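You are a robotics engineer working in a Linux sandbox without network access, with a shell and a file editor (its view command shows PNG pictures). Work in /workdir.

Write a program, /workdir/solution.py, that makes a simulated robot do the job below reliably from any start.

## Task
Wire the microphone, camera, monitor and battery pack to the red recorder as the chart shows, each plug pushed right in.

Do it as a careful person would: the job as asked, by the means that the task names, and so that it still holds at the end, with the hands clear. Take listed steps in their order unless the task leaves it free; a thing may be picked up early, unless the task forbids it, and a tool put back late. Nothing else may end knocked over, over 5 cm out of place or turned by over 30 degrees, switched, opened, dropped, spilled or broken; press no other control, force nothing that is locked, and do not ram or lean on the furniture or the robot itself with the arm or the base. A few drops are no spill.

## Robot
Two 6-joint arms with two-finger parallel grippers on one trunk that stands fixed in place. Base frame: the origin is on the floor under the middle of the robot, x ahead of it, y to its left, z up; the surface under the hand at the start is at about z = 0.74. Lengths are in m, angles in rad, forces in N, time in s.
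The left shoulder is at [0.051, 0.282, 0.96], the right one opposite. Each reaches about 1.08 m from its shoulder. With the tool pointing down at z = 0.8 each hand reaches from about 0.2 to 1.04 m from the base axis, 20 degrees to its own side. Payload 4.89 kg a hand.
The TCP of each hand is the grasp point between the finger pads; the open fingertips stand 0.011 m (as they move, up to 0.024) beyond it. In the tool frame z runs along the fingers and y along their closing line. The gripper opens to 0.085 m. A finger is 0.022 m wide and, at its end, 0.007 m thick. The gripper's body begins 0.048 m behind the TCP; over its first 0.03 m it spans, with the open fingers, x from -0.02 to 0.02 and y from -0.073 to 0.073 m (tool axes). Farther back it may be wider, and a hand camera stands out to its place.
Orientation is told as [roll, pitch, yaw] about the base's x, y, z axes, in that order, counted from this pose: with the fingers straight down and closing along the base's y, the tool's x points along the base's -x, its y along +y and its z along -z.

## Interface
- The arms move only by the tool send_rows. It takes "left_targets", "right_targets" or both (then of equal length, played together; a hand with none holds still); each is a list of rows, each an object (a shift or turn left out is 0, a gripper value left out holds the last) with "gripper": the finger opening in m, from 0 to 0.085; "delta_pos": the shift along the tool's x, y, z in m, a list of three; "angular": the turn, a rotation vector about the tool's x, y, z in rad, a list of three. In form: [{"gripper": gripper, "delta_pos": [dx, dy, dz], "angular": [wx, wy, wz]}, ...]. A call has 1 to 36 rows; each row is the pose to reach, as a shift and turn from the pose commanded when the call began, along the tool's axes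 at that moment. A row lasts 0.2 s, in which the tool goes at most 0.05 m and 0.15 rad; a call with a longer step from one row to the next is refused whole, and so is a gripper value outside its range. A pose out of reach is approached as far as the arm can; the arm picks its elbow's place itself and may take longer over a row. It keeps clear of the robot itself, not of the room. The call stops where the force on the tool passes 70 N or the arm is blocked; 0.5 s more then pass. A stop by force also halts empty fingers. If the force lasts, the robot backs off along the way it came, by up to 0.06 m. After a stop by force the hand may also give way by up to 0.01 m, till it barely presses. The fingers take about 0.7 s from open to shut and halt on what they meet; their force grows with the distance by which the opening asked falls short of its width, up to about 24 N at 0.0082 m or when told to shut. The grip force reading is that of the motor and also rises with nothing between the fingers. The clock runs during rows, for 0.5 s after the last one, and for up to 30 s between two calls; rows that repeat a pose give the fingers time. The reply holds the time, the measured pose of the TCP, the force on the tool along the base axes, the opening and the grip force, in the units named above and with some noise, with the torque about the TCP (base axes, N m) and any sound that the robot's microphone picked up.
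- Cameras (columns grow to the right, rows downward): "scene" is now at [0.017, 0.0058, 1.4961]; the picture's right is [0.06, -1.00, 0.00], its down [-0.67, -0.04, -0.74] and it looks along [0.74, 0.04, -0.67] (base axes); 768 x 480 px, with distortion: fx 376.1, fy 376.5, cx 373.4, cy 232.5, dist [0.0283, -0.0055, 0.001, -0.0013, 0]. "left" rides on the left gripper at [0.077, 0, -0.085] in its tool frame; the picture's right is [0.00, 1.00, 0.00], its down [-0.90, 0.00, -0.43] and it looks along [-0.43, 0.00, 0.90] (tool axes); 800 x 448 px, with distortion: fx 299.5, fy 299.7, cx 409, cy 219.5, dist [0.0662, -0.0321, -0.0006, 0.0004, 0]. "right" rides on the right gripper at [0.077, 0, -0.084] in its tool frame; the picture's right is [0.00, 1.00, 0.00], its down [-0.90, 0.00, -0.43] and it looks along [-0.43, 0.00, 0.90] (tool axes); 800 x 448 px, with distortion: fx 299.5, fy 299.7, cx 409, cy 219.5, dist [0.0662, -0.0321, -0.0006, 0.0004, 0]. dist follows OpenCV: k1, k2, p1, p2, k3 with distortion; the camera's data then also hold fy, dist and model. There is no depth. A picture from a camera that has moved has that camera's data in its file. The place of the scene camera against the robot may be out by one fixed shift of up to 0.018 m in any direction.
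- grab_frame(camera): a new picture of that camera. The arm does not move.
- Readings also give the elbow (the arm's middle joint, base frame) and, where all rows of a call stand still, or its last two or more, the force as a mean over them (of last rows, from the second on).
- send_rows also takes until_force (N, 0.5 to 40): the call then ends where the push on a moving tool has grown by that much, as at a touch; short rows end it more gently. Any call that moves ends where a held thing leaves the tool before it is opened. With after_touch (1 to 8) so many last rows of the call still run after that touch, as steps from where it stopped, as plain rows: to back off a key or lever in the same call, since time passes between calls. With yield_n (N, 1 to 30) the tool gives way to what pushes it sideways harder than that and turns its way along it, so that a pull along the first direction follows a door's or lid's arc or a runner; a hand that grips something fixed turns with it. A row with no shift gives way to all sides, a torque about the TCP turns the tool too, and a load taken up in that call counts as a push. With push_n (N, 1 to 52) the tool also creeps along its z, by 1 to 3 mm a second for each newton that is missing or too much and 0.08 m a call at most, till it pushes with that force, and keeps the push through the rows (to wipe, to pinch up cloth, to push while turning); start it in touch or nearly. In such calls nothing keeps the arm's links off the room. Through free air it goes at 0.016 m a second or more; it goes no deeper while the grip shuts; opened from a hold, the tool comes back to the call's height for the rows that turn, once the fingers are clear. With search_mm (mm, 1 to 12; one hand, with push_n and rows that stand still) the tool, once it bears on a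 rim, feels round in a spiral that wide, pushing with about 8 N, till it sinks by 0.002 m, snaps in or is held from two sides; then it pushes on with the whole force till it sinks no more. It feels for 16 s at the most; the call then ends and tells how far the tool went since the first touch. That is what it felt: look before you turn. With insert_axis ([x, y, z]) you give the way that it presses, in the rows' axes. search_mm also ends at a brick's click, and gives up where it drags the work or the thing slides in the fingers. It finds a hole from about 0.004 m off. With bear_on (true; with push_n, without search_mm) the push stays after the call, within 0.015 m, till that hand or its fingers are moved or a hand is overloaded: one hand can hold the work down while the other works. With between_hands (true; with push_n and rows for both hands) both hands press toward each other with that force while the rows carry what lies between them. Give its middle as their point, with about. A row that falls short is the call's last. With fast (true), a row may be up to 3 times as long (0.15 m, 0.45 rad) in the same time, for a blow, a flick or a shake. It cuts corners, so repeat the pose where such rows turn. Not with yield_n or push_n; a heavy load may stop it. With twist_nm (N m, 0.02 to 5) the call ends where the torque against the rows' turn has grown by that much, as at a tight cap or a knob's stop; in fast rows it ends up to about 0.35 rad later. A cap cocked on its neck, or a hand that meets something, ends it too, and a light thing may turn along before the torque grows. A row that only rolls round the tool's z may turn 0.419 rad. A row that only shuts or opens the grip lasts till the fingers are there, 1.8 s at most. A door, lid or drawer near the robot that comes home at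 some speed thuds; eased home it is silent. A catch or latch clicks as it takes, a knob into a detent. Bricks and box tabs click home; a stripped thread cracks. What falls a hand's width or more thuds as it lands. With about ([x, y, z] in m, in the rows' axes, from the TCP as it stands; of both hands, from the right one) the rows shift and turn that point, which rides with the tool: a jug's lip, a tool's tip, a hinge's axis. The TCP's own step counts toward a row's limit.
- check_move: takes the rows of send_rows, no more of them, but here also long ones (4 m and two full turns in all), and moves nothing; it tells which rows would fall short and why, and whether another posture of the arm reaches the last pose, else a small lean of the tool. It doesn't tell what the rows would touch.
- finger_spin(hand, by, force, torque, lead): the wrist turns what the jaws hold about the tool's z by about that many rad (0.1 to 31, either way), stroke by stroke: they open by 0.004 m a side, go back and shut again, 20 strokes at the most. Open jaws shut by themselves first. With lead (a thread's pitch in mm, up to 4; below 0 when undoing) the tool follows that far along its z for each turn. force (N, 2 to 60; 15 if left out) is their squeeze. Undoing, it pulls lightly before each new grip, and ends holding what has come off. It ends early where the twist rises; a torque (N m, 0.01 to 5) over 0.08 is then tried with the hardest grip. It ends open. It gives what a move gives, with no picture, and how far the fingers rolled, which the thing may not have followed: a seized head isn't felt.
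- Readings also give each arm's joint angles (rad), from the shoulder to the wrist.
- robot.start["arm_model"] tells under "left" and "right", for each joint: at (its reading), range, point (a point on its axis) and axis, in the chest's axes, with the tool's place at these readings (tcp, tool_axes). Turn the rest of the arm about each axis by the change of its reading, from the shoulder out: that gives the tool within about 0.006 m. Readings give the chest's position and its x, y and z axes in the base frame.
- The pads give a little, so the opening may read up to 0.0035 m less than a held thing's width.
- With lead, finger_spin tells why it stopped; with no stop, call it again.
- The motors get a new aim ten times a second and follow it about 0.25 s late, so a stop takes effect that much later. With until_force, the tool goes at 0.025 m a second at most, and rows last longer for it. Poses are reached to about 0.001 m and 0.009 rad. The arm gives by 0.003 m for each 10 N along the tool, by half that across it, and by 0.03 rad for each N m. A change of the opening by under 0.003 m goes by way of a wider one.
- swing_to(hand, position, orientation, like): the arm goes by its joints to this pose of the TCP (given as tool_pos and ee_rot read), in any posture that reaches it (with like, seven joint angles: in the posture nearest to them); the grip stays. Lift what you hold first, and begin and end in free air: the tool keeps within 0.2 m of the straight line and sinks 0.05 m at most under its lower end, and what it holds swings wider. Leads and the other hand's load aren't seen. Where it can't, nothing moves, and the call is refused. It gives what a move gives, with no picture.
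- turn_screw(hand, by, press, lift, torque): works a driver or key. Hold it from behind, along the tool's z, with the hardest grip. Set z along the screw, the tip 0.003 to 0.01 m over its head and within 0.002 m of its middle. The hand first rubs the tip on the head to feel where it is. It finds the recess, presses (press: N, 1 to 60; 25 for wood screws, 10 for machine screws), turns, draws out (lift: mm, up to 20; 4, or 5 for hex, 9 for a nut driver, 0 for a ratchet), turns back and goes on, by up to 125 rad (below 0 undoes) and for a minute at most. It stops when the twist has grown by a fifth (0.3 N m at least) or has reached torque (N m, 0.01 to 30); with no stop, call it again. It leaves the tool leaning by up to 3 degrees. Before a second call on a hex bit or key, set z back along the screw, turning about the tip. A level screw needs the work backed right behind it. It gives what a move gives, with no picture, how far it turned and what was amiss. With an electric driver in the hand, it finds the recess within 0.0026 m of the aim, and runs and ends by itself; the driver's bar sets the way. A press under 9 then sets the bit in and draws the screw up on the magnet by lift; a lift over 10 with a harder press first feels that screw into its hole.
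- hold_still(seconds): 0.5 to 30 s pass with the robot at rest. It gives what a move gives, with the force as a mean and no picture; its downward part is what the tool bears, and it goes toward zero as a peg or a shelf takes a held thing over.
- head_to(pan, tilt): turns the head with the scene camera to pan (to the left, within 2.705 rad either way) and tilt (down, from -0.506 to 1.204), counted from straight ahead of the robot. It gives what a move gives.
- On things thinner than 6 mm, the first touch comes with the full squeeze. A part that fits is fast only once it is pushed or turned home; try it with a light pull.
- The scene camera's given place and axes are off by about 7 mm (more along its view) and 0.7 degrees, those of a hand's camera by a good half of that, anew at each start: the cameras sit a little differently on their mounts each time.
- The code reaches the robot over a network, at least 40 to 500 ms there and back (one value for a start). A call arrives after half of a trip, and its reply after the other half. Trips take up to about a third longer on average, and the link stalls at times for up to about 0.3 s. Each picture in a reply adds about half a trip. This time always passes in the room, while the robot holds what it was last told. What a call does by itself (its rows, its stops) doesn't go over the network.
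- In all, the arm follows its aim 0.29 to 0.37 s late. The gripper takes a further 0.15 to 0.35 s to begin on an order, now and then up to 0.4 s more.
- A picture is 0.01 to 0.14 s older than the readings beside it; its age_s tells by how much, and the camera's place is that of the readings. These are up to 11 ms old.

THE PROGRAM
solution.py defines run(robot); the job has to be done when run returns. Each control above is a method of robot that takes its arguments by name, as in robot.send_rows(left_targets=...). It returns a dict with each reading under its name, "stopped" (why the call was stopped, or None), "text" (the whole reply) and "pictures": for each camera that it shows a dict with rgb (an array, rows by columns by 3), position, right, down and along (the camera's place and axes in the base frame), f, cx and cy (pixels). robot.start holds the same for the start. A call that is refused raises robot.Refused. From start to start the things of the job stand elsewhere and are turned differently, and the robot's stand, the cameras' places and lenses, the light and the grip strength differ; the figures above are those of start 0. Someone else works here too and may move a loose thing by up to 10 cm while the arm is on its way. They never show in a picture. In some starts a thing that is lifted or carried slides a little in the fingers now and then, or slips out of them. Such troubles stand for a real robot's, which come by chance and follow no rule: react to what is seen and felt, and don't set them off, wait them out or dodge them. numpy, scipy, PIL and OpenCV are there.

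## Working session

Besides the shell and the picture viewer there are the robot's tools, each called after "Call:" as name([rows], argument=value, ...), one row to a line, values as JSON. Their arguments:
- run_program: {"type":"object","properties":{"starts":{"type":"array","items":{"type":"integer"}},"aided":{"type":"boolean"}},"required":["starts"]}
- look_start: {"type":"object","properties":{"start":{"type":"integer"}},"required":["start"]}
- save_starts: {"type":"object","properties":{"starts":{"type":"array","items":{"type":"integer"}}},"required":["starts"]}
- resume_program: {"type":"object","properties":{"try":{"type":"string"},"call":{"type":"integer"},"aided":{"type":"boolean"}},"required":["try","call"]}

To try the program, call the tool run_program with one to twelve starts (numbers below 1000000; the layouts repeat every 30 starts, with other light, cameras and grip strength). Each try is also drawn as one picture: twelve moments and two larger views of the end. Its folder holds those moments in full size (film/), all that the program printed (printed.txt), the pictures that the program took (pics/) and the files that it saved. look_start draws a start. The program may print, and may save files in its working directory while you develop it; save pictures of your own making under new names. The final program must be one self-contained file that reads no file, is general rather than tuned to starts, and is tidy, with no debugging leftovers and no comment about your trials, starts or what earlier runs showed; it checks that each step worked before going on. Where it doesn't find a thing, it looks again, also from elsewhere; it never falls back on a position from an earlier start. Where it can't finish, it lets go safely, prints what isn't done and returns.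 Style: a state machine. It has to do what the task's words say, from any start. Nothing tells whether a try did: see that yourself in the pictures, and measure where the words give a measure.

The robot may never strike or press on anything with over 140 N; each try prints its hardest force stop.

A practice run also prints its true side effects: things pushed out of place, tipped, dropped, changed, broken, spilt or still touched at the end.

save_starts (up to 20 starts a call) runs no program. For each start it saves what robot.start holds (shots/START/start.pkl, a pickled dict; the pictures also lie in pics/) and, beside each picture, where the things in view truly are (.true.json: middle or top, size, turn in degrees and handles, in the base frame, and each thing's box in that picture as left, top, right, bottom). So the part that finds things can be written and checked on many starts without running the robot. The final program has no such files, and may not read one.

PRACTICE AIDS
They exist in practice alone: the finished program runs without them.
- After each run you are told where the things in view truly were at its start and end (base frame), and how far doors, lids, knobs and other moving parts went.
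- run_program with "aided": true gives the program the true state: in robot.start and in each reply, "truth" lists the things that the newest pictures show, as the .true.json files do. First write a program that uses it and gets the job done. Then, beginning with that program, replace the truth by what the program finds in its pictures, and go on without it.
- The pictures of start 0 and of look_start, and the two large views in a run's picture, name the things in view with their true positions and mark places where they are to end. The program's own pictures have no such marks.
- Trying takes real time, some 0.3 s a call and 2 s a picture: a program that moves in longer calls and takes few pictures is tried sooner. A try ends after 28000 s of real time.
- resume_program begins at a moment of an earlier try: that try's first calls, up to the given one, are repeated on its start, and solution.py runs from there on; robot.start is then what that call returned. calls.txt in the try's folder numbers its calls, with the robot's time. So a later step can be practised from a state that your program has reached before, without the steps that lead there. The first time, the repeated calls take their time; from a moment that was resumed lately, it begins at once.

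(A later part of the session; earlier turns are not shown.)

```bash
cd /workdir; cat src/e2_room.py src/e3_leads.py src/f_robot.py
```

```text
# ------------------------------------------------------- the chart and the room

def find_chart(views, features, recorder):
    """The middle of the chart's foot, from the print on its leaning face."""
    offset = features - recorder.p
    x, y, z = features[(offset[:, 2] > 0.04) & (offset[:, 0] > 0.15)
                       & (np.abs(offset[:, 1]) < 0.26)].T
    if len(x) < 30:
        raise Trouble("the chart was not seen")
    foot = x - (z - TABLE) * np.tan(CHART_LEAN)
    middle, slope = least_squares(lambda c: c[0] + c[1] * y - foot, [np.median(foot), 0],
                                  loss="cauchy", f_scale=0.002).x
    chart = on_table(middle, 0, -np.pi / 2 - np.arctan(slope))
    # Its light edges give its place sideways.
    strip = chart_panel(chart) @ Pose(np.array([-0.4, 0.02, 0]), np.eye(3))
    steps, weights = 0, 1e-3
    for view in views:
        laid, weight = view.on_plane(tint(view.rgb, "white"), strip, 0.001, (800, 60))
        weight = np.minimum(weight[:, 6:], weight[:, :-6])
        steps += np.sum(weight * np.tanh(laid[:, 6:] - laid[:, :-6]), 0)
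        weights += weight.sum(0)
    steps, width = steps / weights, round(1000 * CHART_WIDTH)
    edge = 0.001 * np.argmax(gaussian_filter(steps[:-width] - steps[width:], 2)) - 0.397
    return chart.shifted(chart.R[:, 0] * (edge + CHART_WIDTH / 2))


@dataclass
class Room:
    """Where the solid things stand."""
    chart: Pose
    devices: dict

    def solids(self):
        """Boxes by name; the walls and the neighbouring work are placed by the chart."""
        bench = on_table(*self.chart.p[:2], 0)
        boxes = {name: device_boxes(name, pose) for name, pose in self.devices.items()}
        boxes["chart"] = chart_boxes(self.chart)
        boxes["walls"] = [box(bench, (0.19, -1, -1), (1, 1, 1)), box(bench, (-1, -1, -1), (1, -0.565, 1))]
        boxes["neighbours"] = [box(bench, (-0.05, 0.46, 0), (1, 1, 0.27)),
                               box(bench, (-0.36, 0.46, 0), (1, 1, 0.04))]
        boxes["table"] = [box(bench, (-0.37, -1, -0.1), (1, 1, 0))]
        return boxes

    def boxes(self):
        """All that stands above the table."""
        return [solid for name, solids in self.solids().items() if name != "table" for solid in solids]

    def mouth(self, socket):
        """The middle of a socket's opening, with the device's axes."""
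        return self.devices[socket.device] @ Pose(
            np.array([socket.u, socket.v, FACE[socket.device]]), np.eye(3))

    def seated(self, socket, spin=0.0):
        """The pose of a plug that is pushed right into a socket, turned about its own axis."""
        mouth = self.mouth(socket)
        R = frame(-UP, mouth.R[:, 0]) @ turn(UP, spin)
        return Pose(np.broadcast_to(mouth.p + BODY / 2 * UP, R.shape[:-1]), R)


# ------------------------------------------------------------ finding the leads

# Things against which a lead of a colour cannot be told apart.
CAMOUFLAGE = {"red": ("recorder", "chart", "neighbours"), "blue": ("battery", "chart", "neighbours"),
              "yellow": ("chart", "neighbours"), "white": ("chart", "neighbours")}
VOXEL = 0.003
PLUG_FIT = {"red": 0.52, "blue": 0.52, "yellow": 0.52, "white": 0.62}


def ray_lengths(origin, rays, solids):
    """How far each ray goes before it meets one of the boxes."""
    lengths = np.full(rays.shape[:-1], 9.0)
    for pose, half in solids:
        start, inverse = pose.local(origin), 1 / (rays @ pose.R + 1e-9)
        middle, spread = -start * inverse, half * np.abs(inverse)
        enter, leave = (middle - spread).max(-1), (middle + spread).min(-1)
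        lengths = np.where((enter < leave) & (enter > 0), np.minimum(lengths, enter), lengths)
    return lengths


def surround(view, rays):
    """The white tint that is left where all light things as narrow as a plug are taken away."""
    depth = (view.camera.p[2] - TABLE) / np.maximum(-rays[..., 2], 0.1) * (rays @ view.camera.R[:, 2])
    width = cv2.resize(np.float32(0.02 * view.K[0, 0] / np.maximum(depth, 0.05)), view.size)
    brightest = blur(np.maximum.reduce(cv2.split(view.rgb)), 1.0)
    brightest = around = cv2.morphologyEx(brightest, cv2.MORPH_CLOSE, np.ones((7, 7)))
    for least, size in ((0, 13), (13, 19), (19, 27), (27, 39), (39, 55)):
        opened = cv2.morphologyEx(brightest, cv2.MORPH_OPEN, np.ones((size, size)))
        around = np.where(width > least, opened, around)
    return tint(cv2.merge([around] * 3), "white")


class Sight:
    """What one view tells about the leads, given where the solid things stand."""

    def __init__(self, view, room):
        def enlarged(image):
            return cv2.resize(cv2.erode(np.float32(image), np.ones((2, 2))), view.size,
                              interpolation=cv2.INTER_NEAREST)

        self.view, rays = view, view.rays(4)
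        lengths = {name: ray_lengths(view.camera.p, rays, solids)
                   for name, solids in room.solids().items()}
        free = np.minimum.reduce(list(lengths.values()))
        self.depth = enlarged(free * (rays @ view.camera.R[:, 2]) + 0.01) * view.clear
        self.tints, self.plain, votes = {}, {}, []
        for colour in LEADS:
            backdrop = np.minimum.reduce([lengths[name] for name in CAMOUFLAGE[colour]])
            self.plain[colour] = self.depth * enlarged((backdrop > free) | (free == 9))
            self.tints[colour] = share = tint(view.rgb, colour)
            share = (ramp(share - surround(view, rays), 0.2, 0.75) if colour == "white"
                     else ramp(share, 0.3, 1.1))
            votes.append(np.uint8((self.plain[colour] > 0) * (1 + 20 * share)))
        # One layer a colour: 0 where the view cannot tell, else from 1 (no) to 21 (yes).
        self.votes = cv2.merge(votes)

    def sample(self, colour, points):
        """A colour's tint at points in space, and whether the view can tell it there."""
        pixels, depth = self.view.project(points)
        pixels = np.float32(pixels).reshape(-1, points.shape[-2], 2)
        values = cv2.remap(self.tints[colour], pixels, None, cv2.INTER_LINEAR)
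        free = cv2.remap(self.plain[colour], pixels, None, cv2.INTER_NEAREST)
        return values.reshape(depth.shape), (depth > 0.03) & (depth < free.reshape(depth.shape))


def find_cables(sights, room):
    """For each colour, the places (x, y, z, agreement) where the views agree on a lead."""
    corner, shape, places = room.chart.p + [-0.39, -0.54, 0.002], (180, 335), []
    for layer in range(75):
        plane = Pose(corner + layer * VOXEL * UP, np.eye(3))
        votes, voters = np.zeros((2, *shape[::-1], len(LEADS)), np.uint8)
        for sight in sights:
            homography = sight.view.homography(plane, VOXEL)
            vote, _ = lay(sight.votes, homography, shape, cv2.INTER_NEAREST)
            free, depth = lay(sight.depth, homography, shape, cv2.INTER_NEAREST)
            vote = cv2.copyTo(vote, np.uint8((depth > 0.03) & (depth < free)))
            votes += vote
            voters += vote > 0
        agreement = (votes - voters) / np.float32(20) / np.maximum(voters, 3)
        j, i, colour = np.nonzero(agreement > 0.5)
        places.append(np.column_stack([plane.p + VOXEL * np.column_stack([i, j, 0 * i]),
                                       agreement[j, i, colour], colour]))
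    places = np.concatenate(places)
    places = places[Obstacles(room.boxes()).clearance(places[:, None, :3], 0, table=False) > 0.002]
    return {colour: places[places[:, 4] == k, :4] for k, colour in enumerate(LEADS)}


def outline(kind, plugs, eye):
    """Points on the outlines of plugs as seen from an eye, outward directions, and lengths."""
    view = unit((plugs.inverse() @ Pose(eye, np.eye(3))).p)[:, None, :]
    rounding = 0.004
    body = np.array([THICK / 2 - rounding, kind.width / 2 - rounding, BODY / 2])
    steps = {0: (-1, 1), 1: (-1, 0, 1) if kind.flat else (-1, 1), 2: (-0.84, -0.42, 0, 0.42, 0.84)}
    edges = [(axis, side, step, 1) for axis in range(3) for side in (-1, 1) for step in steps[axis]]
    edges += [(2, side, step, 0) for side in (-1, 1) for step in (-1.25, -1.55, -1.85)]
    axis, side, step, on_body = np.array(edges).T[..., None]
    along = np.eye(3)[np.int32(axis[:, 0])]
    normal = side * np.cross(view, along)
    share = np.linalg.norm(normal, axis=-1, keepdims=True) + 1e-9
    normal = normal / share
    points = along * step * body + (1 - along) * np.tanh(30 * normal) * body * on_body
    points += normal * [1, 1, 0] * np.where(on_body, rounding, 0.003)
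    turned = np.swapaxes(plugs.R, 1, 2)
    return plugs.p[:, None] + points @ turned, normal @ turned, share[..., 0]


def outline_fit(sights, colour, plugs, reach):
    """How well the plugs' outlines show in the views (0 to 1), and in how many views."""
    total = weights = views = 0
    for sight in sights:
        points, normals, lengths = outline(LEADS[colour], plugs, sight.view.camera.p)
        inner, inner_seen = sight.sample(colour, points - reach * normals)
        outer, outer_seen = sight.sample(colour, points + reach * normals)
        seen = lengths * inner_seen * outer_seen / lengths.sum(1, keepdims=True)
        nearness = 1 / np.linalg.norm(plugs.p - sight.view.camera.p, axis=1)
        total = total + nearness * np.sum(seen * np.tanh(inner - outer), 1)
        weights = weights + nearness * (0.7 * seen.sum(1) + 0.3 * (seen.sum(1) > 0))
        views = views + seen.sum(1)
    return total / (weights + 1), views


def lowest_point(kind, plugs):
    return plugs.p[..., 2] - np.abs(plugs.R[..., 2, :]) @ [THICK / 2, kind.width / 2, BODY / 2]


def improve(score, poses, spread, sizes):
    """The best pose near the given ones, by drawing ever closer round the best so far.

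    The spread is in the poses' own axes: three shifts and three turns.
    """
    rng = np.random.default_rng(0)
    for size in sizes:
        best = poses[np.argsort(-score(poses, size))[:8]]
        steps = size * np.array(spread) * rng.standard_normal((160, 6)) * (rng.random((160, 6)) < 0.6)
        steps = Pose(steps[:, :3], Rotation.from_rotvec(steps[:, 3:]).as_matrix())
        poses = stack([best, best[np.arange(160) % len(best.p)] @ steps])
    return poses[np.argmax(score(poses, size))]


def settle_plug(sights, colour, place):
    """Fit a loose plug near a place to the views; it most likely lies flat on the table."""
    kind = LEADS[colour]

    def score(plugs, size):
        height = lowest_point(kind, plugs) - TABLE
        tilt = np.hypot(plugs.R[:, 2, 2], plugs.R[:, 2, 1] * plugs.R[:, 2, 0])
        doubt = np.tanh(tilt / 0.15) + np.tanh(np.maximum(height, 0) / 0.003)
        return (outline_fit(sights, colour, plugs, 0.0012 + 0.002 * size)[0]
                - (0.08 if colour == "white" else 0.03) * doubt + 30 * np.minimum(height, 0))

    yaw, pitch, roll, slide = combinations(np.radians(range(0, 360, 15)), (-1, -0.5, 0, 0.5, 1),
                                           (0, np.pi / 2)[:1 + kind.flat], (-0.003, 0.003))
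    R = turn(UP, yaw) @ turn(LEFT, pitch) @ frame(AHEAD, UP) @ turn(UP, roll)
    raised = Pose(place + slide[:, None] * R[..., 2], R)
    lying = raised[pitch == 0]
    lying = lying.shifted(np.outer(TABLE - lowest_point(kind, lying), UP))
    spread = (0.003, 0.003, 0.003, 0.15, 0.15, 0.3 * kind.flat)
    rough = improve(score, stack([raised, lying]), spread, (1, 0.8, 0.6, 0.5))
    slide, flip = combinations(np.arange(-0.012, 0.0121, 0.002), (0, np.pi))
    either_way = rough @ Pose(np.outer(slide, UP), turn(AHEAD, flip))
    plug = improve(score, either_way, spread, np.geomspace(0.6, 0.1, 9))
    height = lowest_point(kind, plug) - TABLE
    return plug.shifted(-height * UP) if height < 0.0035 else plug


def find_plugs(sights, colour, places, wanted):
    """The loose plugs of a lead: where it is thickest, and the views show a plug's outline."""
    places, found = places[places[:, 2] < TABLE + 0.13], []
    tree = cKDTree(places[:, :3])
    bulk = np.array([np.sum(places[near, 3] ** 3)
                     for near in tree.query_ball_point(places[:, :3], 0.0095)])
    for _ in range(20):
        if sum(margin > 0.1 for margin, _ in found) >= wanted or bulk.max(initial=0) < 5:
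            break
        place = places[np.argmax(bulk), :3]
        near = [sight for sight in sights if sight.sample(colour, place[None])[1][0]]
        plug = settle_plug(near, colour, place)
        (fit,), (count,) = outline_fit(near, colour, stack([plug]), 0.0018)
        margin = fit - PLUG_FIT[colour] - 0.1 * max(2.5 - count, 0)
        rivals = [other for other in found if np.linalg.norm(other[1].p - plug.p) < 0.013]
        if margin > max((other[0] for other in rivals), default=0):
            found = [other for other in found if not any(other is rival for rival in rivals)]
            found.append((margin, plug))
        if margin > 0.1:
            bulk[tree.query_ball_point(plug.p, 0.022)] = 0
        bulk[tree.query_ball_point(place, 0.016)] = 0
    return [plug for _, plug in sorted(found, key=lambda other: -other[0])[:wanted]]


def confirm_plug(sight, colour, plug):
    """A plug's pose, corrected sideways by a close view, or None if it is not there."""
    sideways, best = unit(np.cross(UP, plug.R[:, 2]) + 1e-6 * LEFT), plug
    for size in (1, 0.3):
        shift, yaw = size * combinations(np.linspace(-0.005, 0.005, 11), np.linspace(-0.12, 0.12, 7))
        plugs = Pose(best.p + np.outer(shift, sideways), turn(UP, yaw) @ best.R)
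        best = plugs[np.argmax(outline_fit([sight], colour, plugs, 0.001 + 0.002 * size)[0])]
    (fit,), (seen,) = outline_fit([sight], colour, stack([best]), 0.0018)
    if seen < 0.7:
        return plug
    return best if fit > 0.38 else None


def trace_cable(places, plug):
    """Poses along the cable behind a plug, with z toward the plug."""
    line = list(plug.points([(0, 0, -0.015), (0, 0, -0.03)]))
    for _ in range(6):
        near = places[distance(places, line[-1] + 0.016 * unit(line[-1] - line[-2])) < 0.011]
        if not len(near):
            break
        x, y, z = near.mean(0)
        line.append(np.array([x, y, z if z > TABLE + 0.01 else TABLE + CABLE / 2]))
    return [Pose(here, frame(before - after, UP)) for before, here, after in zip(line[1:], line[2:], line[3:])]


# -------------------------------------------------------------------- the robot

class Arms:
    """Moves the hands along paths in the base frame, and keeps the readings and sounds."""

    def __init__(self, robot):
        self.robot, self.reading = robot, robot.start
        self.snaps = self.pops = 0   # a plug snaps as it goes home and pops as it comes loose

    def listen(self, reply):
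        heard = str(reply.get("heard"))
        self.snaps += heard.count("snap")
        self.pops += heard.count("pop")
        return reply

    def picture(self, hand):
        return self.listen(self.robot.grab_frame(camera=hand))["pictures"][hand]

    def pose(self, hand):
        R = Rotation.from_euler("xyz", self.reading[f"{hand}_ee_rot"]).as_matrix() @ FINGERS_DOWN
        return Pose(np.array(self.reading[f"{hand}_tool_pos"], float), R)

    def opening(self, hand):
        return self.reading[f"{hand}_gripper_width"]

    def force(self, hand):
        return np.linalg.norm(self.reading[f"{hand}_ft_force"])

    def send(self, rows, **options):
        targets = {f"{hand}_targets": hand_rows for hand, hand_rows in rows.items()}
        try:
            self.reading = self.listen(self.robot.send_rows(**targets, **options))
        except self.robot.Refused as refusal:
            raise Trouble(f"a move was refused: {refusal}") from refusal
        return self.reading["stopped"]

    def rows_to(self, hand, poses, opening):
        steps = self.pose(hand).inverse() @ poses
        rows = [{"delta_pos": p.tolist(), "angular": w.tolist()}
                for p, w in zip(steps.p, Rotation.from_matrix(steps.R).as_rotvec())]
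        return rows if opening is None else [dict(row, gripper=opening) for row in rows]

    def follow(self, paths, opening=None, pace=1.0, settle=0, **options):
        """Play dense paths, one a hand; returns why the move stopped, or None."""
        progress = {hand: np.r_[0, np.cumsum(rows_between(path))] for hand, path in paths.items()}
        count = max(1, int(np.ceil(max(s[-1] for s in progress.values()) / pace / 0.93)))
        shares = np.minimum(np.arange(1, count + settle + 1) / count, 1)
        for part in np.array_split(shares, int(np.ceil(len(shares) / 36))):
            poses = {hand: path_at(path, progress[hand], part) for hand, path in paths.items()}
            stopped = self.send({hand: self.rows_to(hand, poses[hand], opening) for hand in paths},
                                **options)
            if stopped:
                return stopped
        for hand, path in paths.items():
            if distance(self.pose(hand).p, path.p[-1]) > 0.015:
                return f"the {hand} hand fell short"
        return None

    def line(self, hand, *goals, **options):
        return self.follow({hand: straight_path(self.pose(hand), *goals)}, **options)

    def line_exactly(self, hand, goal, **options):
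        """A straight move, followed up until the readings agree with the goal."""
        stopped = self.line(hand, goal, settle=1, **options)
        for _ in range(2):
            if stopped or distance(self.pose(hand).p, goal.p) < 0.0008:
                break
            stopped = self.line(hand, goal, settle=1)
        return stopped

    def grip(self, hand, opening):
        self.send({hand: [{"gripper": opening}]})
        return self.opening(hand)

    def shift(self, hand, step, **options):
        return self.line(hand, self.pose(hand).shifted(step), **options)

    def feel_down(self, hand, push, search):
        """Press what is held straight down, feeling round for a hole; tells whether it snapped in."""
        snaps = self.snaps
        self.send({hand: [{}] * 5}, push_n=push, search_mm=search,
                  insert_axis=(self.pose(hand).R.T @ -UP).tolist())
        return self.snaps > snaps


def path_at(path, progress, shares):
    index = np.interp(shares * progress[-1], progress + 1e-9 * np.arange(len(progress)),
                      np.arange(len(progress)))
    index[shares >= 1] = len(progress) - 1
    low = np.minimum(index.astype(int), len(progress) - 2)
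    t = index - low
    a, b = path[low], path[low + 1]
    rotation = Rotation.from_matrix(np.swapaxes(a.R, 1, 2) @ b.R).as_rotvec()
    return Pose(a.p + t[:, None] * (b.p - a.p), a.R @ turn(rotation, t))
```

```bash
cd /workdir; cat src/g1_plan.py src/g2_scene.py src/g3_snags.py
```

```text
# ----------------------------------------------------------------------- grasps

HOVER, STAND_OFF = 0.07, 0.035
HOPELESS = 100
# The pitch is the angle from the plug's axis to the fingers.  A plug that is to be
# wired must sit square in the pads, and the hand must clear the socket's device.
FOR_WIRING = dict(pitches=range(25, 66, 10), yaws=(-10, 0, 10), rolls=(-7, 0, 7), flips=(0,))
FOR_SHIFTING = dict(pitches=range(40, 131, 10), yaws=(-20, -10, 0, 10, 20),
                    rolls=range(-30, 31, 6), flips=(0, 1))
FOR_PINCHING = dict(pitches=range(60, 121, 15), yaws=(-15, 0, 15), rolls=(-10, 0, 10), flips=(0, 1))


@dataclass
class Grasp:
    """One way, or a stack of ways, to take a plug."""
    tool: Pose      # where the fingers close
    held: Pose      # the plug in tool axes once the pads have squared it up
    width: float    # what the fingers close on
    opening: float  # of the fingers before that
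    roll: float     # of the fingers about the plug, as they close
    cost: float

    def __getitem__(self, index):
        return Grasp(*(value[index] for value in vars(self).values()))

    def best(self):
        return self[np.argmin(self.cost)]


def fingertip_drop(R, opening):
    """How far the fingers' lowest corner lies below the middle between their ends."""
    return 0.011 * np.abs(R[..., 2, 0]) + (opening / 2 + 0.007) * np.abs(R[..., 2, 1])


def pose_cost(hand, poses, tool, obstacles):
    """A cost that is small where the hand is within reach and well clear of everything."""
    centres, radii, room = arm_balls(hand, poses, tool)
    gap = obstacles.clearance(centres, radii)
    return (4 * nearness(gap, 0.006) + 4 * nearness(room, 0.004) + HOPELESS * ((gap < 0) | (room < 0.002))
            + 4 * pressing(obstacles.cable_clearance(centres, radii), 0.008))


def grasp_options(hand, plug, widths, obstacles, best_pitch, pitches, yaws, rolls, flips):
    """Grasps across a plug, whose widths are given along its y and its x."""
    quarter, *angles, flip = combinations(range(4), pitches, yaws, rolls, flips)
    sides = plug.R @ turn(UP, quarter * np.pi / 2)
    usable = (sides[:, 2, 0] > -0.3) & (np.abs(sides[:, 2, 1]) < 0.75)
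    quarter, flip, sides = quarter[usable], flip[usable], sides[usable]
    pitch, yaw, roll = np.radians(angles)[:, usable]
    leaning = turn(LEFT, -pitch) @ turn(UP, flip * np.pi)
    R = sides @ turn(AHEAD, yaw) @ turn(UP, roll) @ leaning
    width = np.where(quarter % 2, widths[1], widths[0])
    opening = width + 0.009 + 0.002 * np.round((0.02 * np.abs(yaw) + 0.008 * np.abs(roll)) / 0.002)
    tips = plug.p + (sides @ np.column_stack([0.011 * np.abs(np.cos(pitch)) - 0.0055, 0 * pitch,
                                              0.003 * np.cos(pitch)])[..., None])[..., 0]
    lift = np.maximum(TABLE + 0.001 + fingertip_drop(R, opening) - tips[:, 2], 0)
    tool = Pose(tips + np.outer(lift, UP) - FINGERTIP * R[..., 2], R)
    centre = (tool.inverse() @ plug).p * [1, 0, 1]
    held = Pose(centre, np.swapaxes(leaning, 1, 2) @ turn(UP, -quarter * np.pi / 2))
    cost = (np.abs(np.degrees(pitch) - best_pitch) / 12 + (yaw / 0.13) ** 2 + (roll / 0.13) ** 2
            + HOPELESS * (lift > 0.013) + flip)
    for size in np.unique(opening):
        these = opening == size
        fingers = np.vstack([finger_balls(size) - [0, 0, back, 0] for back in (0, 0.007, 0.02)])
        fingers = tool[these].points(fingers[:, :3]), fingers[:, 3]
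        gap = obstacles.clearance(*fingers, table=False)
        cost[these] += 30 * nearness(gap, 0.0015) + HOPELESS * (gap < 0)
        cost[these] += 10 * ramp(obstacles.cable_clearance(*fingers), 0.0, -0.005)
        cost[these] += pose_cost(hand, tool[these], body_balls(size), obstacles)
        cost[these] += pose_cost(hand, tool[these].shifted(-STAND_OFF * R[these, :, 2]),
                                 hand_balls(size), obstacles) / 4
    return Grasp(tool, held, width, opening, roll, cost)


def pinch_options(hand, plug, cable, obstacles):
    """For each of some places on the cable behind a plug, the best grasp on the cable there."""
    grasps = [grasp_options(hand, place, (CABLE, CABLE), obstacles, 90, **FOR_PINCHING).best()
              for place in trace_cable(cable, plug)]
    return [replace(grasp, held=grasp.tool.inverse() @ plug,
                    cost=grasp.cost + 6 + 50 * distance(grasp.tool.p, plug.p)) for grasp in grasps]


def carrying(grasp, kind):
    """Balls for the hand with a plug in it."""
    return np.vstack([hand_balls(grasp.width), placed(grasp.held, plug_balls(kind))])


def wrist_roll(hand, poses):
    return Posture(hand, poses.p, poses.R[..., 2]).roll_of(poses.R)


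def plan_insertion(hand, grasp, socket, room, obstacles, other_end):
    """The best way round for a held plug to sit in a socket: its cost and the plug's turn."""
    spins = np.radians((0, 180) if LEADS[socket.colour].flat else range(0, 360, 15))
    tool = room.seated(socket, spins) @ grasp.held.inverse()
    opening = grasp.width + 0.009
    fingers = tool.points(finger_balls(opening)[:, :3]), finger_balls(opening)[:, 3]
    cost = pose_cost(hand, tool, body_balls(opening), obstacles)
    cost += 4 * nearness(obstacles.clearance(*fingers), 0.002)
    cost += pose_cost(hand, tool.shifted(HOVER * UP), hand_balls(opening), obstacles) / 2
    cost += 0.6 * np.abs(wrist_roll(hand, tool) - wrist_roll(hand, stack([grasp.tool])))
    # The cable should fall away from the hand, not over it.
    away = unit(level(other_end - room.mouth(socket).p))
    cost += 3 * ramp(-unit(level(tool.R[..., 2])) @ away, -0.5, 1) ** 2
    return cost.min(), spins[np.argmin(cost)]


def laying(grasp, plug, spots):
    """Tool poses that put a plug, taken with this grasp, down at the spots."""
    R = spots.R @ frame(plug.R[:, 2], UP + 1e-6 * AHEAD).T @ grasp.tool.R
    tool = Pose(spots.p - (R @ grasp.held.p[:, None])[..., 0], R)
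    tips = tool.p + FINGERTIP * R[..., 2]
    lift = np.maximum(TABLE + 0.002 + fingertip_drop(R, grasp.opening) - tips[..., 2], 0.001)
    return tool.shifted(lift[..., None] * UP)


# --------------------------------------------------------------------- planning

# A pose of the left hand (x, y, z, then degrees about x, y and z); the right mirrors it.
PARK = (0.58, 0.36, 1.03, 0, 0, 0)


def station(hand, values, origin=(0, 0, 0)):
    return tilted(hand, values[:3], *values[3:]).shifted(origin)


def parked_arm(hand):
    return arm_at(hand, station(hand, PARK), hand_balls(0))


@dataclass
class Move:
    """What a hand is to do with a plug: put it in a socket, or else lay it down at a spot."""
    hand: str
    colour: str
    plug: Pose
    grasp: Grasp
    cost: float = 0.0
    socket: Socket = None
    spin: float = 0.0
    spot: Pose = None

    def likeness(self, other):
        """0 for another plug or purpose, 1 for the same, and 2 if the grasp is the same too."""
        if (self.colour != other.colour or (self.socket is None) != (other.socket is None)
                or distance(self.plug.p, other.plug.p) > 0.12):
            return 0
        return 1 + int(angle_between(self.grasp.tool.R, other.grasp.tool.R) < 0.15)


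def cheapest(moves):
    return min(moves, key=lambda move: move.cost, default=None)


def least_cost(moves):
    return min((move.cost for move in moves), default=np.inf)


@dataclass
class Scene:
    """What the last look showed, and which sockets have their plugs."""
    room: Room
    plugged: dict = field(default_factory=dict)   # by socket, the turn of its plug
    doubted: list = field(default_factory=list)   # sockets whose plugs may have come loose
    cables: dict = field(default_factory=dict)    # by colour, places on the lead
    loose: dict = field(default_factory=dict)     # by colour, poses of the loose plugs

    def open_sockets(self, colour=None):
        return [socket for socket in SOCKETS
                if socket not in self.plugged and colour in (None, socket.colour)]

    def other_end(self, colour, plug):
        ends = [self.room.seated(socket) for socket in WIRING[colour] if socket in self.plugged]
        ends = [end.p for end in ends + self.loose[colour] if distance(end.p, plug.p) > 0.012]
        return ends[0] if ends else plug.p - 0.3 * plug.R[:, 2]

    def obstacles(self, other_arm, colour=None, plug=None):
        """All that is in a hand's way, but for a colour's whole lead or the plug to be taken."""
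        def counts(its_colour, places, reach):
            if its_colour != colour:
                return np.ones(np.shape(places)[:-1], bool)
            return distance(places, plug.p) > reach if plug else np.zeros(np.shape(places)[:-1], bool)

        balls = [other_arm + [0, 0, 0, 0.025]]
        stem = [(0, 0, z, CABLE / 2) for z in (-0.028, -0.036, -0.044)]
        for socket, spin in self.plugged.items():
            seated = self.room.seated(socket, spin)
            if not plug or distance(seated.p, plug.p) > 0.012:
                balls.append(placed(seated, np.vstack([plug_balls(LEADS[socket.colour]), stem])))
        # Loose plugs may be brushed, as they slide aside.
        balls += [placed(other, plug_balls(LEADS[its_colour])) - [0, 0, 0, 0.003] for its_colour in LEADS
                  for other in self.loose[its_colour] if counts(its_colour, other.p, 0.012)]
        cables = [places[counts(its_colour, places, 0.13)] for its_colour, places in self.cables.items()]
        return Obstacles(self.room.boxes(), np.vstack(balls), np.vstack(cables))

    # ---- keeping up with what is seen

    def update(self, sights, pops):
        """Find the cables and loose plugs anew; gives how many plugs have left their sockets."""
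        before = len(self.plugged)
        for colour, places in find_cables(sights, self.room).items():
            self.cables[colour] = places[places[:, 3] > 0.7, :3]
            filled = [socket for socket in WIRING[colour] if socket in self.plugged]
            empty = [socket for socket in filled if not self.shows_plug(socket)]
            for socket in set(filled) - set(empty):
                places = places[distance(places[:, :3], self.room.seated(socket).p) > 0.04]
            wanted = 2 - len(filled)
            plugs = find_plugs(sights, colour, places, wanted + len(empty))
            if pops or len(plugs) > wanted:
                self.plugged = {key: spin for key, spin in self.plugged.items() if key not in empty}
            self.loose[colour] = plugs[:len(self.open_sockets(colour))]
        return before - len(self.plugged)

    def shows_plug(self, socket):
        """Whether a lead of the right colour is seen to rise from a socket."""
        x, y, z = (self.cables[socket.colour] - self.room.seated(socket).p).T
        return np.any((z > -0.005) & (z < 0.08) & (np.hypot(x, y) < 0.008 + 0.35 * z))

    def all_seen(self):
        return all(len(self.loose[colour]) == len(self.open_sockets(colour)) for colour in LEADS)

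    def guess_lead(self, move):
        """Until the next look, take a lead that was just moved to arch to its other end."""
        colour = move.colour
        self.cables[colour] = np.zeros((0, 3))
        if move.socket in self.plugged:
            others = [socket for socket in WIRING[colour] if socket != move.socket]
            a = self.room.seated(move.socket).p
            b = self.room.seated(others[0]).p if others[0] in self.plugged else self.other_end(colour, move.plug)
            rise = 0.15 if others[0] in self.plugged else 0.03
            t = np.linspace(0.05, 0.95, 40)[:, None]
            self.cables[colour] = a + t * t * (3 - 2 * t) * (b - a) + 3 * t * (1 - t) * (
                (1 - t) * 0.15 + t * rise) * UP
        self.loose[colour] = []

    # ---- choosing the next move

    def tasks(self):
        """The open sockets in their order, each with the loose plug that is meant for it."""
        meant = {}
        for colour, (recorder, device) in WIRING.items():
            sockets, place = self.open_sockets(colour), self.room.mouth(device).p
            plugs = sorted(self.loose[colour], key=lambda plug: -distance(plug.p, place))
            if len(plugs) < len(sockets):
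                sockets = sorted(sockets, key=lambda socket: sum(
                    distance(plug.p, self.room.mouth(socket).p) for plug in plugs))
            meant.update(zip(sockets, plugs))
        return [(socket, meant[socket]) for socket in SOCKETS if socket in meant]

    def plan(self, history):
        """The first plug in the order that can be wired well, or else brought to where it can."""
        def priced(moves, delay):
            for move in moves:
                move.cost += delay + 3 * sum(move.likeness(earlier) ** 1.3 for earlier in history)
            return moves

        moves, waiting = [], self.open_sockets()
        flat_waits = any(socket.device == "recorder" and LEADS[socket.colour].flat for socket in waiting)
        for socket, plug in self.tasks():
            crowds = flat_waits and socket.device == "recorder" and not LEADS[socket.colour].flat
            delay = 8 * waiting.index(socket) + 15 * (socket.colour != waiting[0].colour) + 30 * crowds
            if delay < least_cost(moves):
                moves += priced(self.plan_wiring(plug, socket), delay)
            if delay + 20 < least_cost(moves):
                moves += priced(self.plan_shifts(plug, socket), delay)
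        if least_cost(moves) > 2 * HOPELESS:
            raise Trouble("no loose plug is seen within reach")
        return cheapest(moves)

    def grasps(self, hand, colour, plug, other_arm, best_pitch, options):
        return grasp_options(hand, plug, (LEADS[colour].width, THICK),
                             self.obstacles(other_arm, colour, plug), best_pitch, **options)

    def plan_wiring(self, plug, socket):
        """Moves that take a plug straight to its socket."""
        colour, moves = socket.colour, []
        for hand in HANDS:
            other_arm = parked_arm(OTHER[hand])
            grasps = self.grasps(hand, colour, plug, other_arm, 45, FOR_WIRING)
            obstacles, other_end = self.obstacles(other_arm, colour), self.other_end(colour, plug)
            insertions = {}
            for k in np.flatnonzero(grasps.cost < 50)[np.argsort(grasps.cost[grasps.cost < 50])]:
                grasp = grasps[k]
                way = tuple(grasp.held.R.round(2).flat)
                if way not in insertions:
                    insertions[way] = plan_insertion(hand, grasp, socket, self.room, obstacles, other_end)
                cost, spin = insertions[way]
                if cost < HOPELESS:
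                    moves.append(Move(hand, colour, plug, grasp, grasp.cost + cost, socket, spin))
        return moves

    def plan_press(self, socket):
        """A move that takes hold of a plug in its socket, to push it home again, or None."""
        plug = self.room.seated(socket, self.plugged[socket])
        grasps = {hand: self.grasps(hand, socket.colour, plug, parked_arm(OTHER[hand]), 45, FOR_WIRING).best()
                  for hand in HANDS}
        return cheapest(Move(hand, socket.colour, plug, grasp, grasp.cost, socket, self.plugged[socket])
                        for hand, grasp in grasps.items() if grasp.cost < 50)

    def plan_shifts(self, plug, socket):
        """Moves that lay a plug, taken by its body or its cable, where it can be wired from."""
        colour, moves = socket.colour, []
        for hand in HANDS:
            other_arm = parked_arm(OTHER[hand])
            grasps = [self.grasps(hand, colour, plug, other_arm, 80, FOR_SHIFTING).best()]
            if grasps[0].cost > 8:
                grasps += pinch_options(hand, plug, self.cables[colour],
                                        self.obstacles(other_arm, colour, plug))
            moves += [Move(hand, colour, plug, grasp, grasp.cost) for grasp in grasps if grasp.cost < 60]
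        moves = sorted(moves, key=lambda move: move.cost)[:2]
        for move in moves:
            cost, move.spot = self.best_spot(move, socket)
            move.cost = 12 + 0.7 * move.cost + cost
        return [move for move in moves if move.cost < HOPELESS]

    def best_spot(self, move, socket):
        """Where to lay a plug so that it is easy to wire from there, and the cost of doing both."""
        colour, plug, kind = move.colour, move.plug, LEADS[move.colour]
        around = self.obstacles(parked_arm(OTHER[move.hand]), colour)
        other_end = self.other_end(colour, plug)
        dx, dy, swing = combinations(np.arange(-0.2, 0.21, 0.02), np.arange(-0.21, 0.22, 0.03),
                                     np.radians(range(-100, 101, 20)))
        spots = Pose(np.column_stack([plug.p[0] + dx, plug.p[1] + dy, TABLE + THICK / 2 + 0 * dx]),
                     turn(UP, yaw_of(plug.R[:, 2]) + swing) @ frame(AHEAD, UP))
        span = distance(spots.p, other_end)
        cost = 15 * np.hypot(dx, dy) + 0.5 * np.abs(swing)
        cost += HOPELESS * (distance(spots.p, plug.p) + 0.06 * np.abs(swing) < 0.025)
        # The cable is springy: the plug stays put if it points away from the other end, well out.
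        cost += 3 * (1 - np.sum(spots.R[..., 2] * unit(level(spots.p - other_end)), 1))
        cost += 15 * np.maximum(0.7 * kind.length - span, 0)
        cost += 200 * np.maximum(span - max(kind.length - 0.07, distance(plug.p, other_end)), 0)
        margin = spots.points([(0, 0, z) for z in (-0.04, -0.015, 0.015)]), 0.02
        cost += 4 * nearness(around.clearance(*margin, table=False), 0.006)
        cost += 2 * pressing(around.cable_clearance(*margin), 0.005)
        cost += HOPELESS * (spots.p[:, 0] < self.room.chart.p[0] - 0.3)
        few = np.argsort(cost)[:400]
        spots, cost = spots[few], cost[few]
        body = body_balls(kind.width + 0.009)
        cost += pose_cost(move.hand, laying(move.grasp, plug, spots), body, around)
        retake = spots @ Pose(np.array([0.019, 0, -0.0145]), turn(LEFT, -np.pi / 4))
        rough = np.minimum(*(pose_cost(hand, retake.shifted(0.015 * AHEAD), body,
                                       self.obstacles(parked_arm(OTHER[hand]), colour)) for hand in HANDS))
        few = np.argsort(cost + rough)[:6]
        others = [other for other in self.loose[colour] if distance(other.p, plug.p) > 0.012]
        later = replace(self, cables={**self.cables, colour: np.zeros((0, 3))},
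                        loose={**self.loose, colour: others})
        totals = [cost[k] + min(least_cost(later.plan_wiring(spots[k], socket)), HOPELESS) for k in few]
        return min(totals), spots[few[np.argmin(totals)]]


# ------------------------------------------------------ leads that are caught

# Ways for a held plug: ahead and outward from a snag's origin, height over the table,
# and the plug's heading in degrees from outward round toward the robot.
ROUND_CHART = [(-0.015, 0.25, 0, 25), (-0.032, 0.225, 0, 70), (-0.034, 0.195, 0, 105),
               (-0.032, 0.16, 0, 125), (-0.03, 0.12, 0.01, 135), (-0.03, 0.07, 0.01, 135),
               (-0.03, 0.2, 0.004, 40)]
OUT_OF_CHART = [(-0.015, 0.25, 0.002, 15), (-0.03, 0.242, 0.016, 30), (-0.07, 0.20, 0.02, 70),
                (-0.11, 0.14, 0.035, 80), (-0.16, 0.07, 0.07, 80), (-0.24, 0.02, 0.09, 85),
                (-0.34, 0, 0.10, 90), (-0.46, 0, 0.10, 90)]
OUT_OF_DEVICE = [(0.01, 0.075, 0.016, -35), (0.06, 0.045, 0.02, -65), (0.09, 0, 0.04, -85),
                 (0.09, -0.06, 0.12, -90), (0.07, -0.12, 0.20, -90), (0.05, -0.16, 0.28, -90)]


@dataclass
class Snag:
    """A lead that is caught under a thing: one hand holds the thing, the other draws the lead out."""
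    colour: str
    thing: str
    hand: str            # that pulls
    plug: Pose
    origin: Pose
    way: list
    holds: np.ndarray    # places at which the thing may be held, the best first
    press: float         # how far the holding hand goes on after its touch
    far_plug: Pose = None   # the other end, if it must first be led round the chart's corner


def ends_of(plugs):
    return dict(zip(HANDS, sorted(plugs, key=lambda plug: -plug.p[1])))


def device_snags(scene):
    """Leads that lie straight, and yet across a device's footprint."""
    for colour, plugs in scene.loose.items():
        if len(plugs) < 2 or distance(plugs[0].p, plugs[1].p) < LEADS[colour].length + 0.02:
            continue
        ends = ends_of(plugs)
        line = np.linspace(ends["left"].p, ends["right"].p, 100)
        for name, pose in scene.room.devices.items():
            _, half_u, _, half_v, _ = SOLIDS[name][0]
            u, v, _ = pose.local(line).T
            under = np.minimum(half_u - np.abs(u), half_v - np.abs(v))
            if under.max() > 0.012:
                depth = (half_v - v)[under > 0]
                hand = "left" if depth[0] > depth[-1] else "right"
                corner = pose.points([(-SIDE[hand] * half_u, half_v, 0)])[0]
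                origin = Pose(corner, pose.R @ turn(UP, np.pi / 2))
                yield Snag(colour, name, hand, ends[hand], origin, OUT_OF_DEVICE,
                           pose.points([(0, 0.012 - half_v, FACE[name])]), 0.004)


def chart_snags(scene, sights):
    """Leads with an end at the chart's foot and a stretch that is not seen in front of it."""
    chart, half = scene.room.chart, CHART_WIDTH / 2
    strip, shape = chart @ Pose(np.array([-half, -0.12, 0.002]), np.eye(3)), (420, 124)
    u = 0.001 * np.arange(shape[0]) - half
    for colour, plugs in scene.loose.items():
        if len(plugs) < 2 or max(chart.local(plug.p)[1] for plug in plugs) < -0.012:
            continue
        tints, weights = 0, 1e-3
        for sight in sights:
            laid, weight = sight.view.on_plane(sight.tints[colour], strip, 0.001, shape)
            free, depth = lay(sight.depth, sight.view.homography(strip, 0.001), shape, cv2.INTER_NEAREST)
            tints, weights = tints + laid * weight * (depth < free), weights + weight * (depth < free)
        ends = ends_of(plugs)
        left, right = (chart.local(ends[hand].p)[0] for hand in HANDS)
        hidden = u[((tints / weights).max(0) < 0.6) & (u > left + 0.02) & (u < right - 0.02)]
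        if len(hidden) < 25:
            continue
        margins = {"left": half + hidden[3], "right": half - hidden[-4]}
        both = max(margins.values()) < 0.045
        hand = "left" if both else min(margins, key=margins.get)
        holds = chart_panel(chart).points([(SIDE[hand] * across, 0.04, 0)
                                           for across in np.arange(-0.03, 0.13, 0.015)])
        yield Snag(colour, "chart", hand, ends[hand], chart @ Pose(np.zeros(3), turn(UP, np.pi / 2)),
                   OUT_OF_CHART, holds, 0.0, ends[OTHER[hand]] if both else None)


def plan_hold(hand, places, obstacles):
    """A pose for the shut fingers on one of the places, leaning away from the other hand."""
    rank, lean, bearing, roll = combinations(range(len(places)), np.radians(range(30, 61, 5)),
                                             np.radians(range(-30, 61, 10)), np.arange(4) * np.pi / 2)
    z = np.column_stack([np.sin(lean) * np.cos(bearing), -SIDE[hand] * np.sin(lean) * np.sin(bearing),
                         -np.cos(lean)])
    poses = Pose(places[np.int32(rank)] - FINGERTIP * z, frame(z, -AHEAD) @ turn(UP, roll))
    cost = 0.3 * rank + z[:, 2] + np.abs(z[:, 1] + 0.3 * SIDE[hand])
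    cost += pose_cost(hand, poses, body_balls(0), obstacles)
    cost += HOPELESS * (arm_balls(hand, poses.shifted(0.015 * z), body_balls(0))[2] < 0.003)
    if cost.min() > HOPELESS:
        raise Trouble(f"the {hand} hand finds no place to hold")
    return poses[np.argmin(cost)]


def waypoint(move, origin, point, obstacles, last):
    """A tool pose that has the held plug at a point of a way, leaning no more than it must."""
    ahead, out, height, heading = point
    side = SIDE[move.hand]
    swing = yaw_of(origin.R[:, 0]) + side * np.radians(90 + heading) - yaw_of(move.plug.R[:, 2])
    x, y, yaw = np.radians(combinations(range(-48, 49, 6), range(-48, 49, 6), range(-90, 91, 15)))
    R = (Rotation.from_rotvec(np.column_stack([x, y, 0 * x])).as_matrix() @ turn(UP, swing + yaw)
         @ move.plug.R @ move.grasp.held.R.T)
    tips = origin.points([(ahead, side * out, height + 0.002)]) + np.outer(
        fingertip_drop(R, move.grasp.width), UP)
    poses = Pose(tips - FINGERTIP * R[..., 2], R)
    centres, radii, room = arm_balls(move.hand, poses, body_balls(move.grasp.width))
    cost = 3 * np.hypot(x, y) + np.abs(yaw) + 0.5 * angle_between(R, last.R)
    cost += nearness(obstacles.clearance(centres, radii) - 0.008, 0.006) + nearness(room - 0.004, 0.002)
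    return poses[np.argmin(cost)]
```

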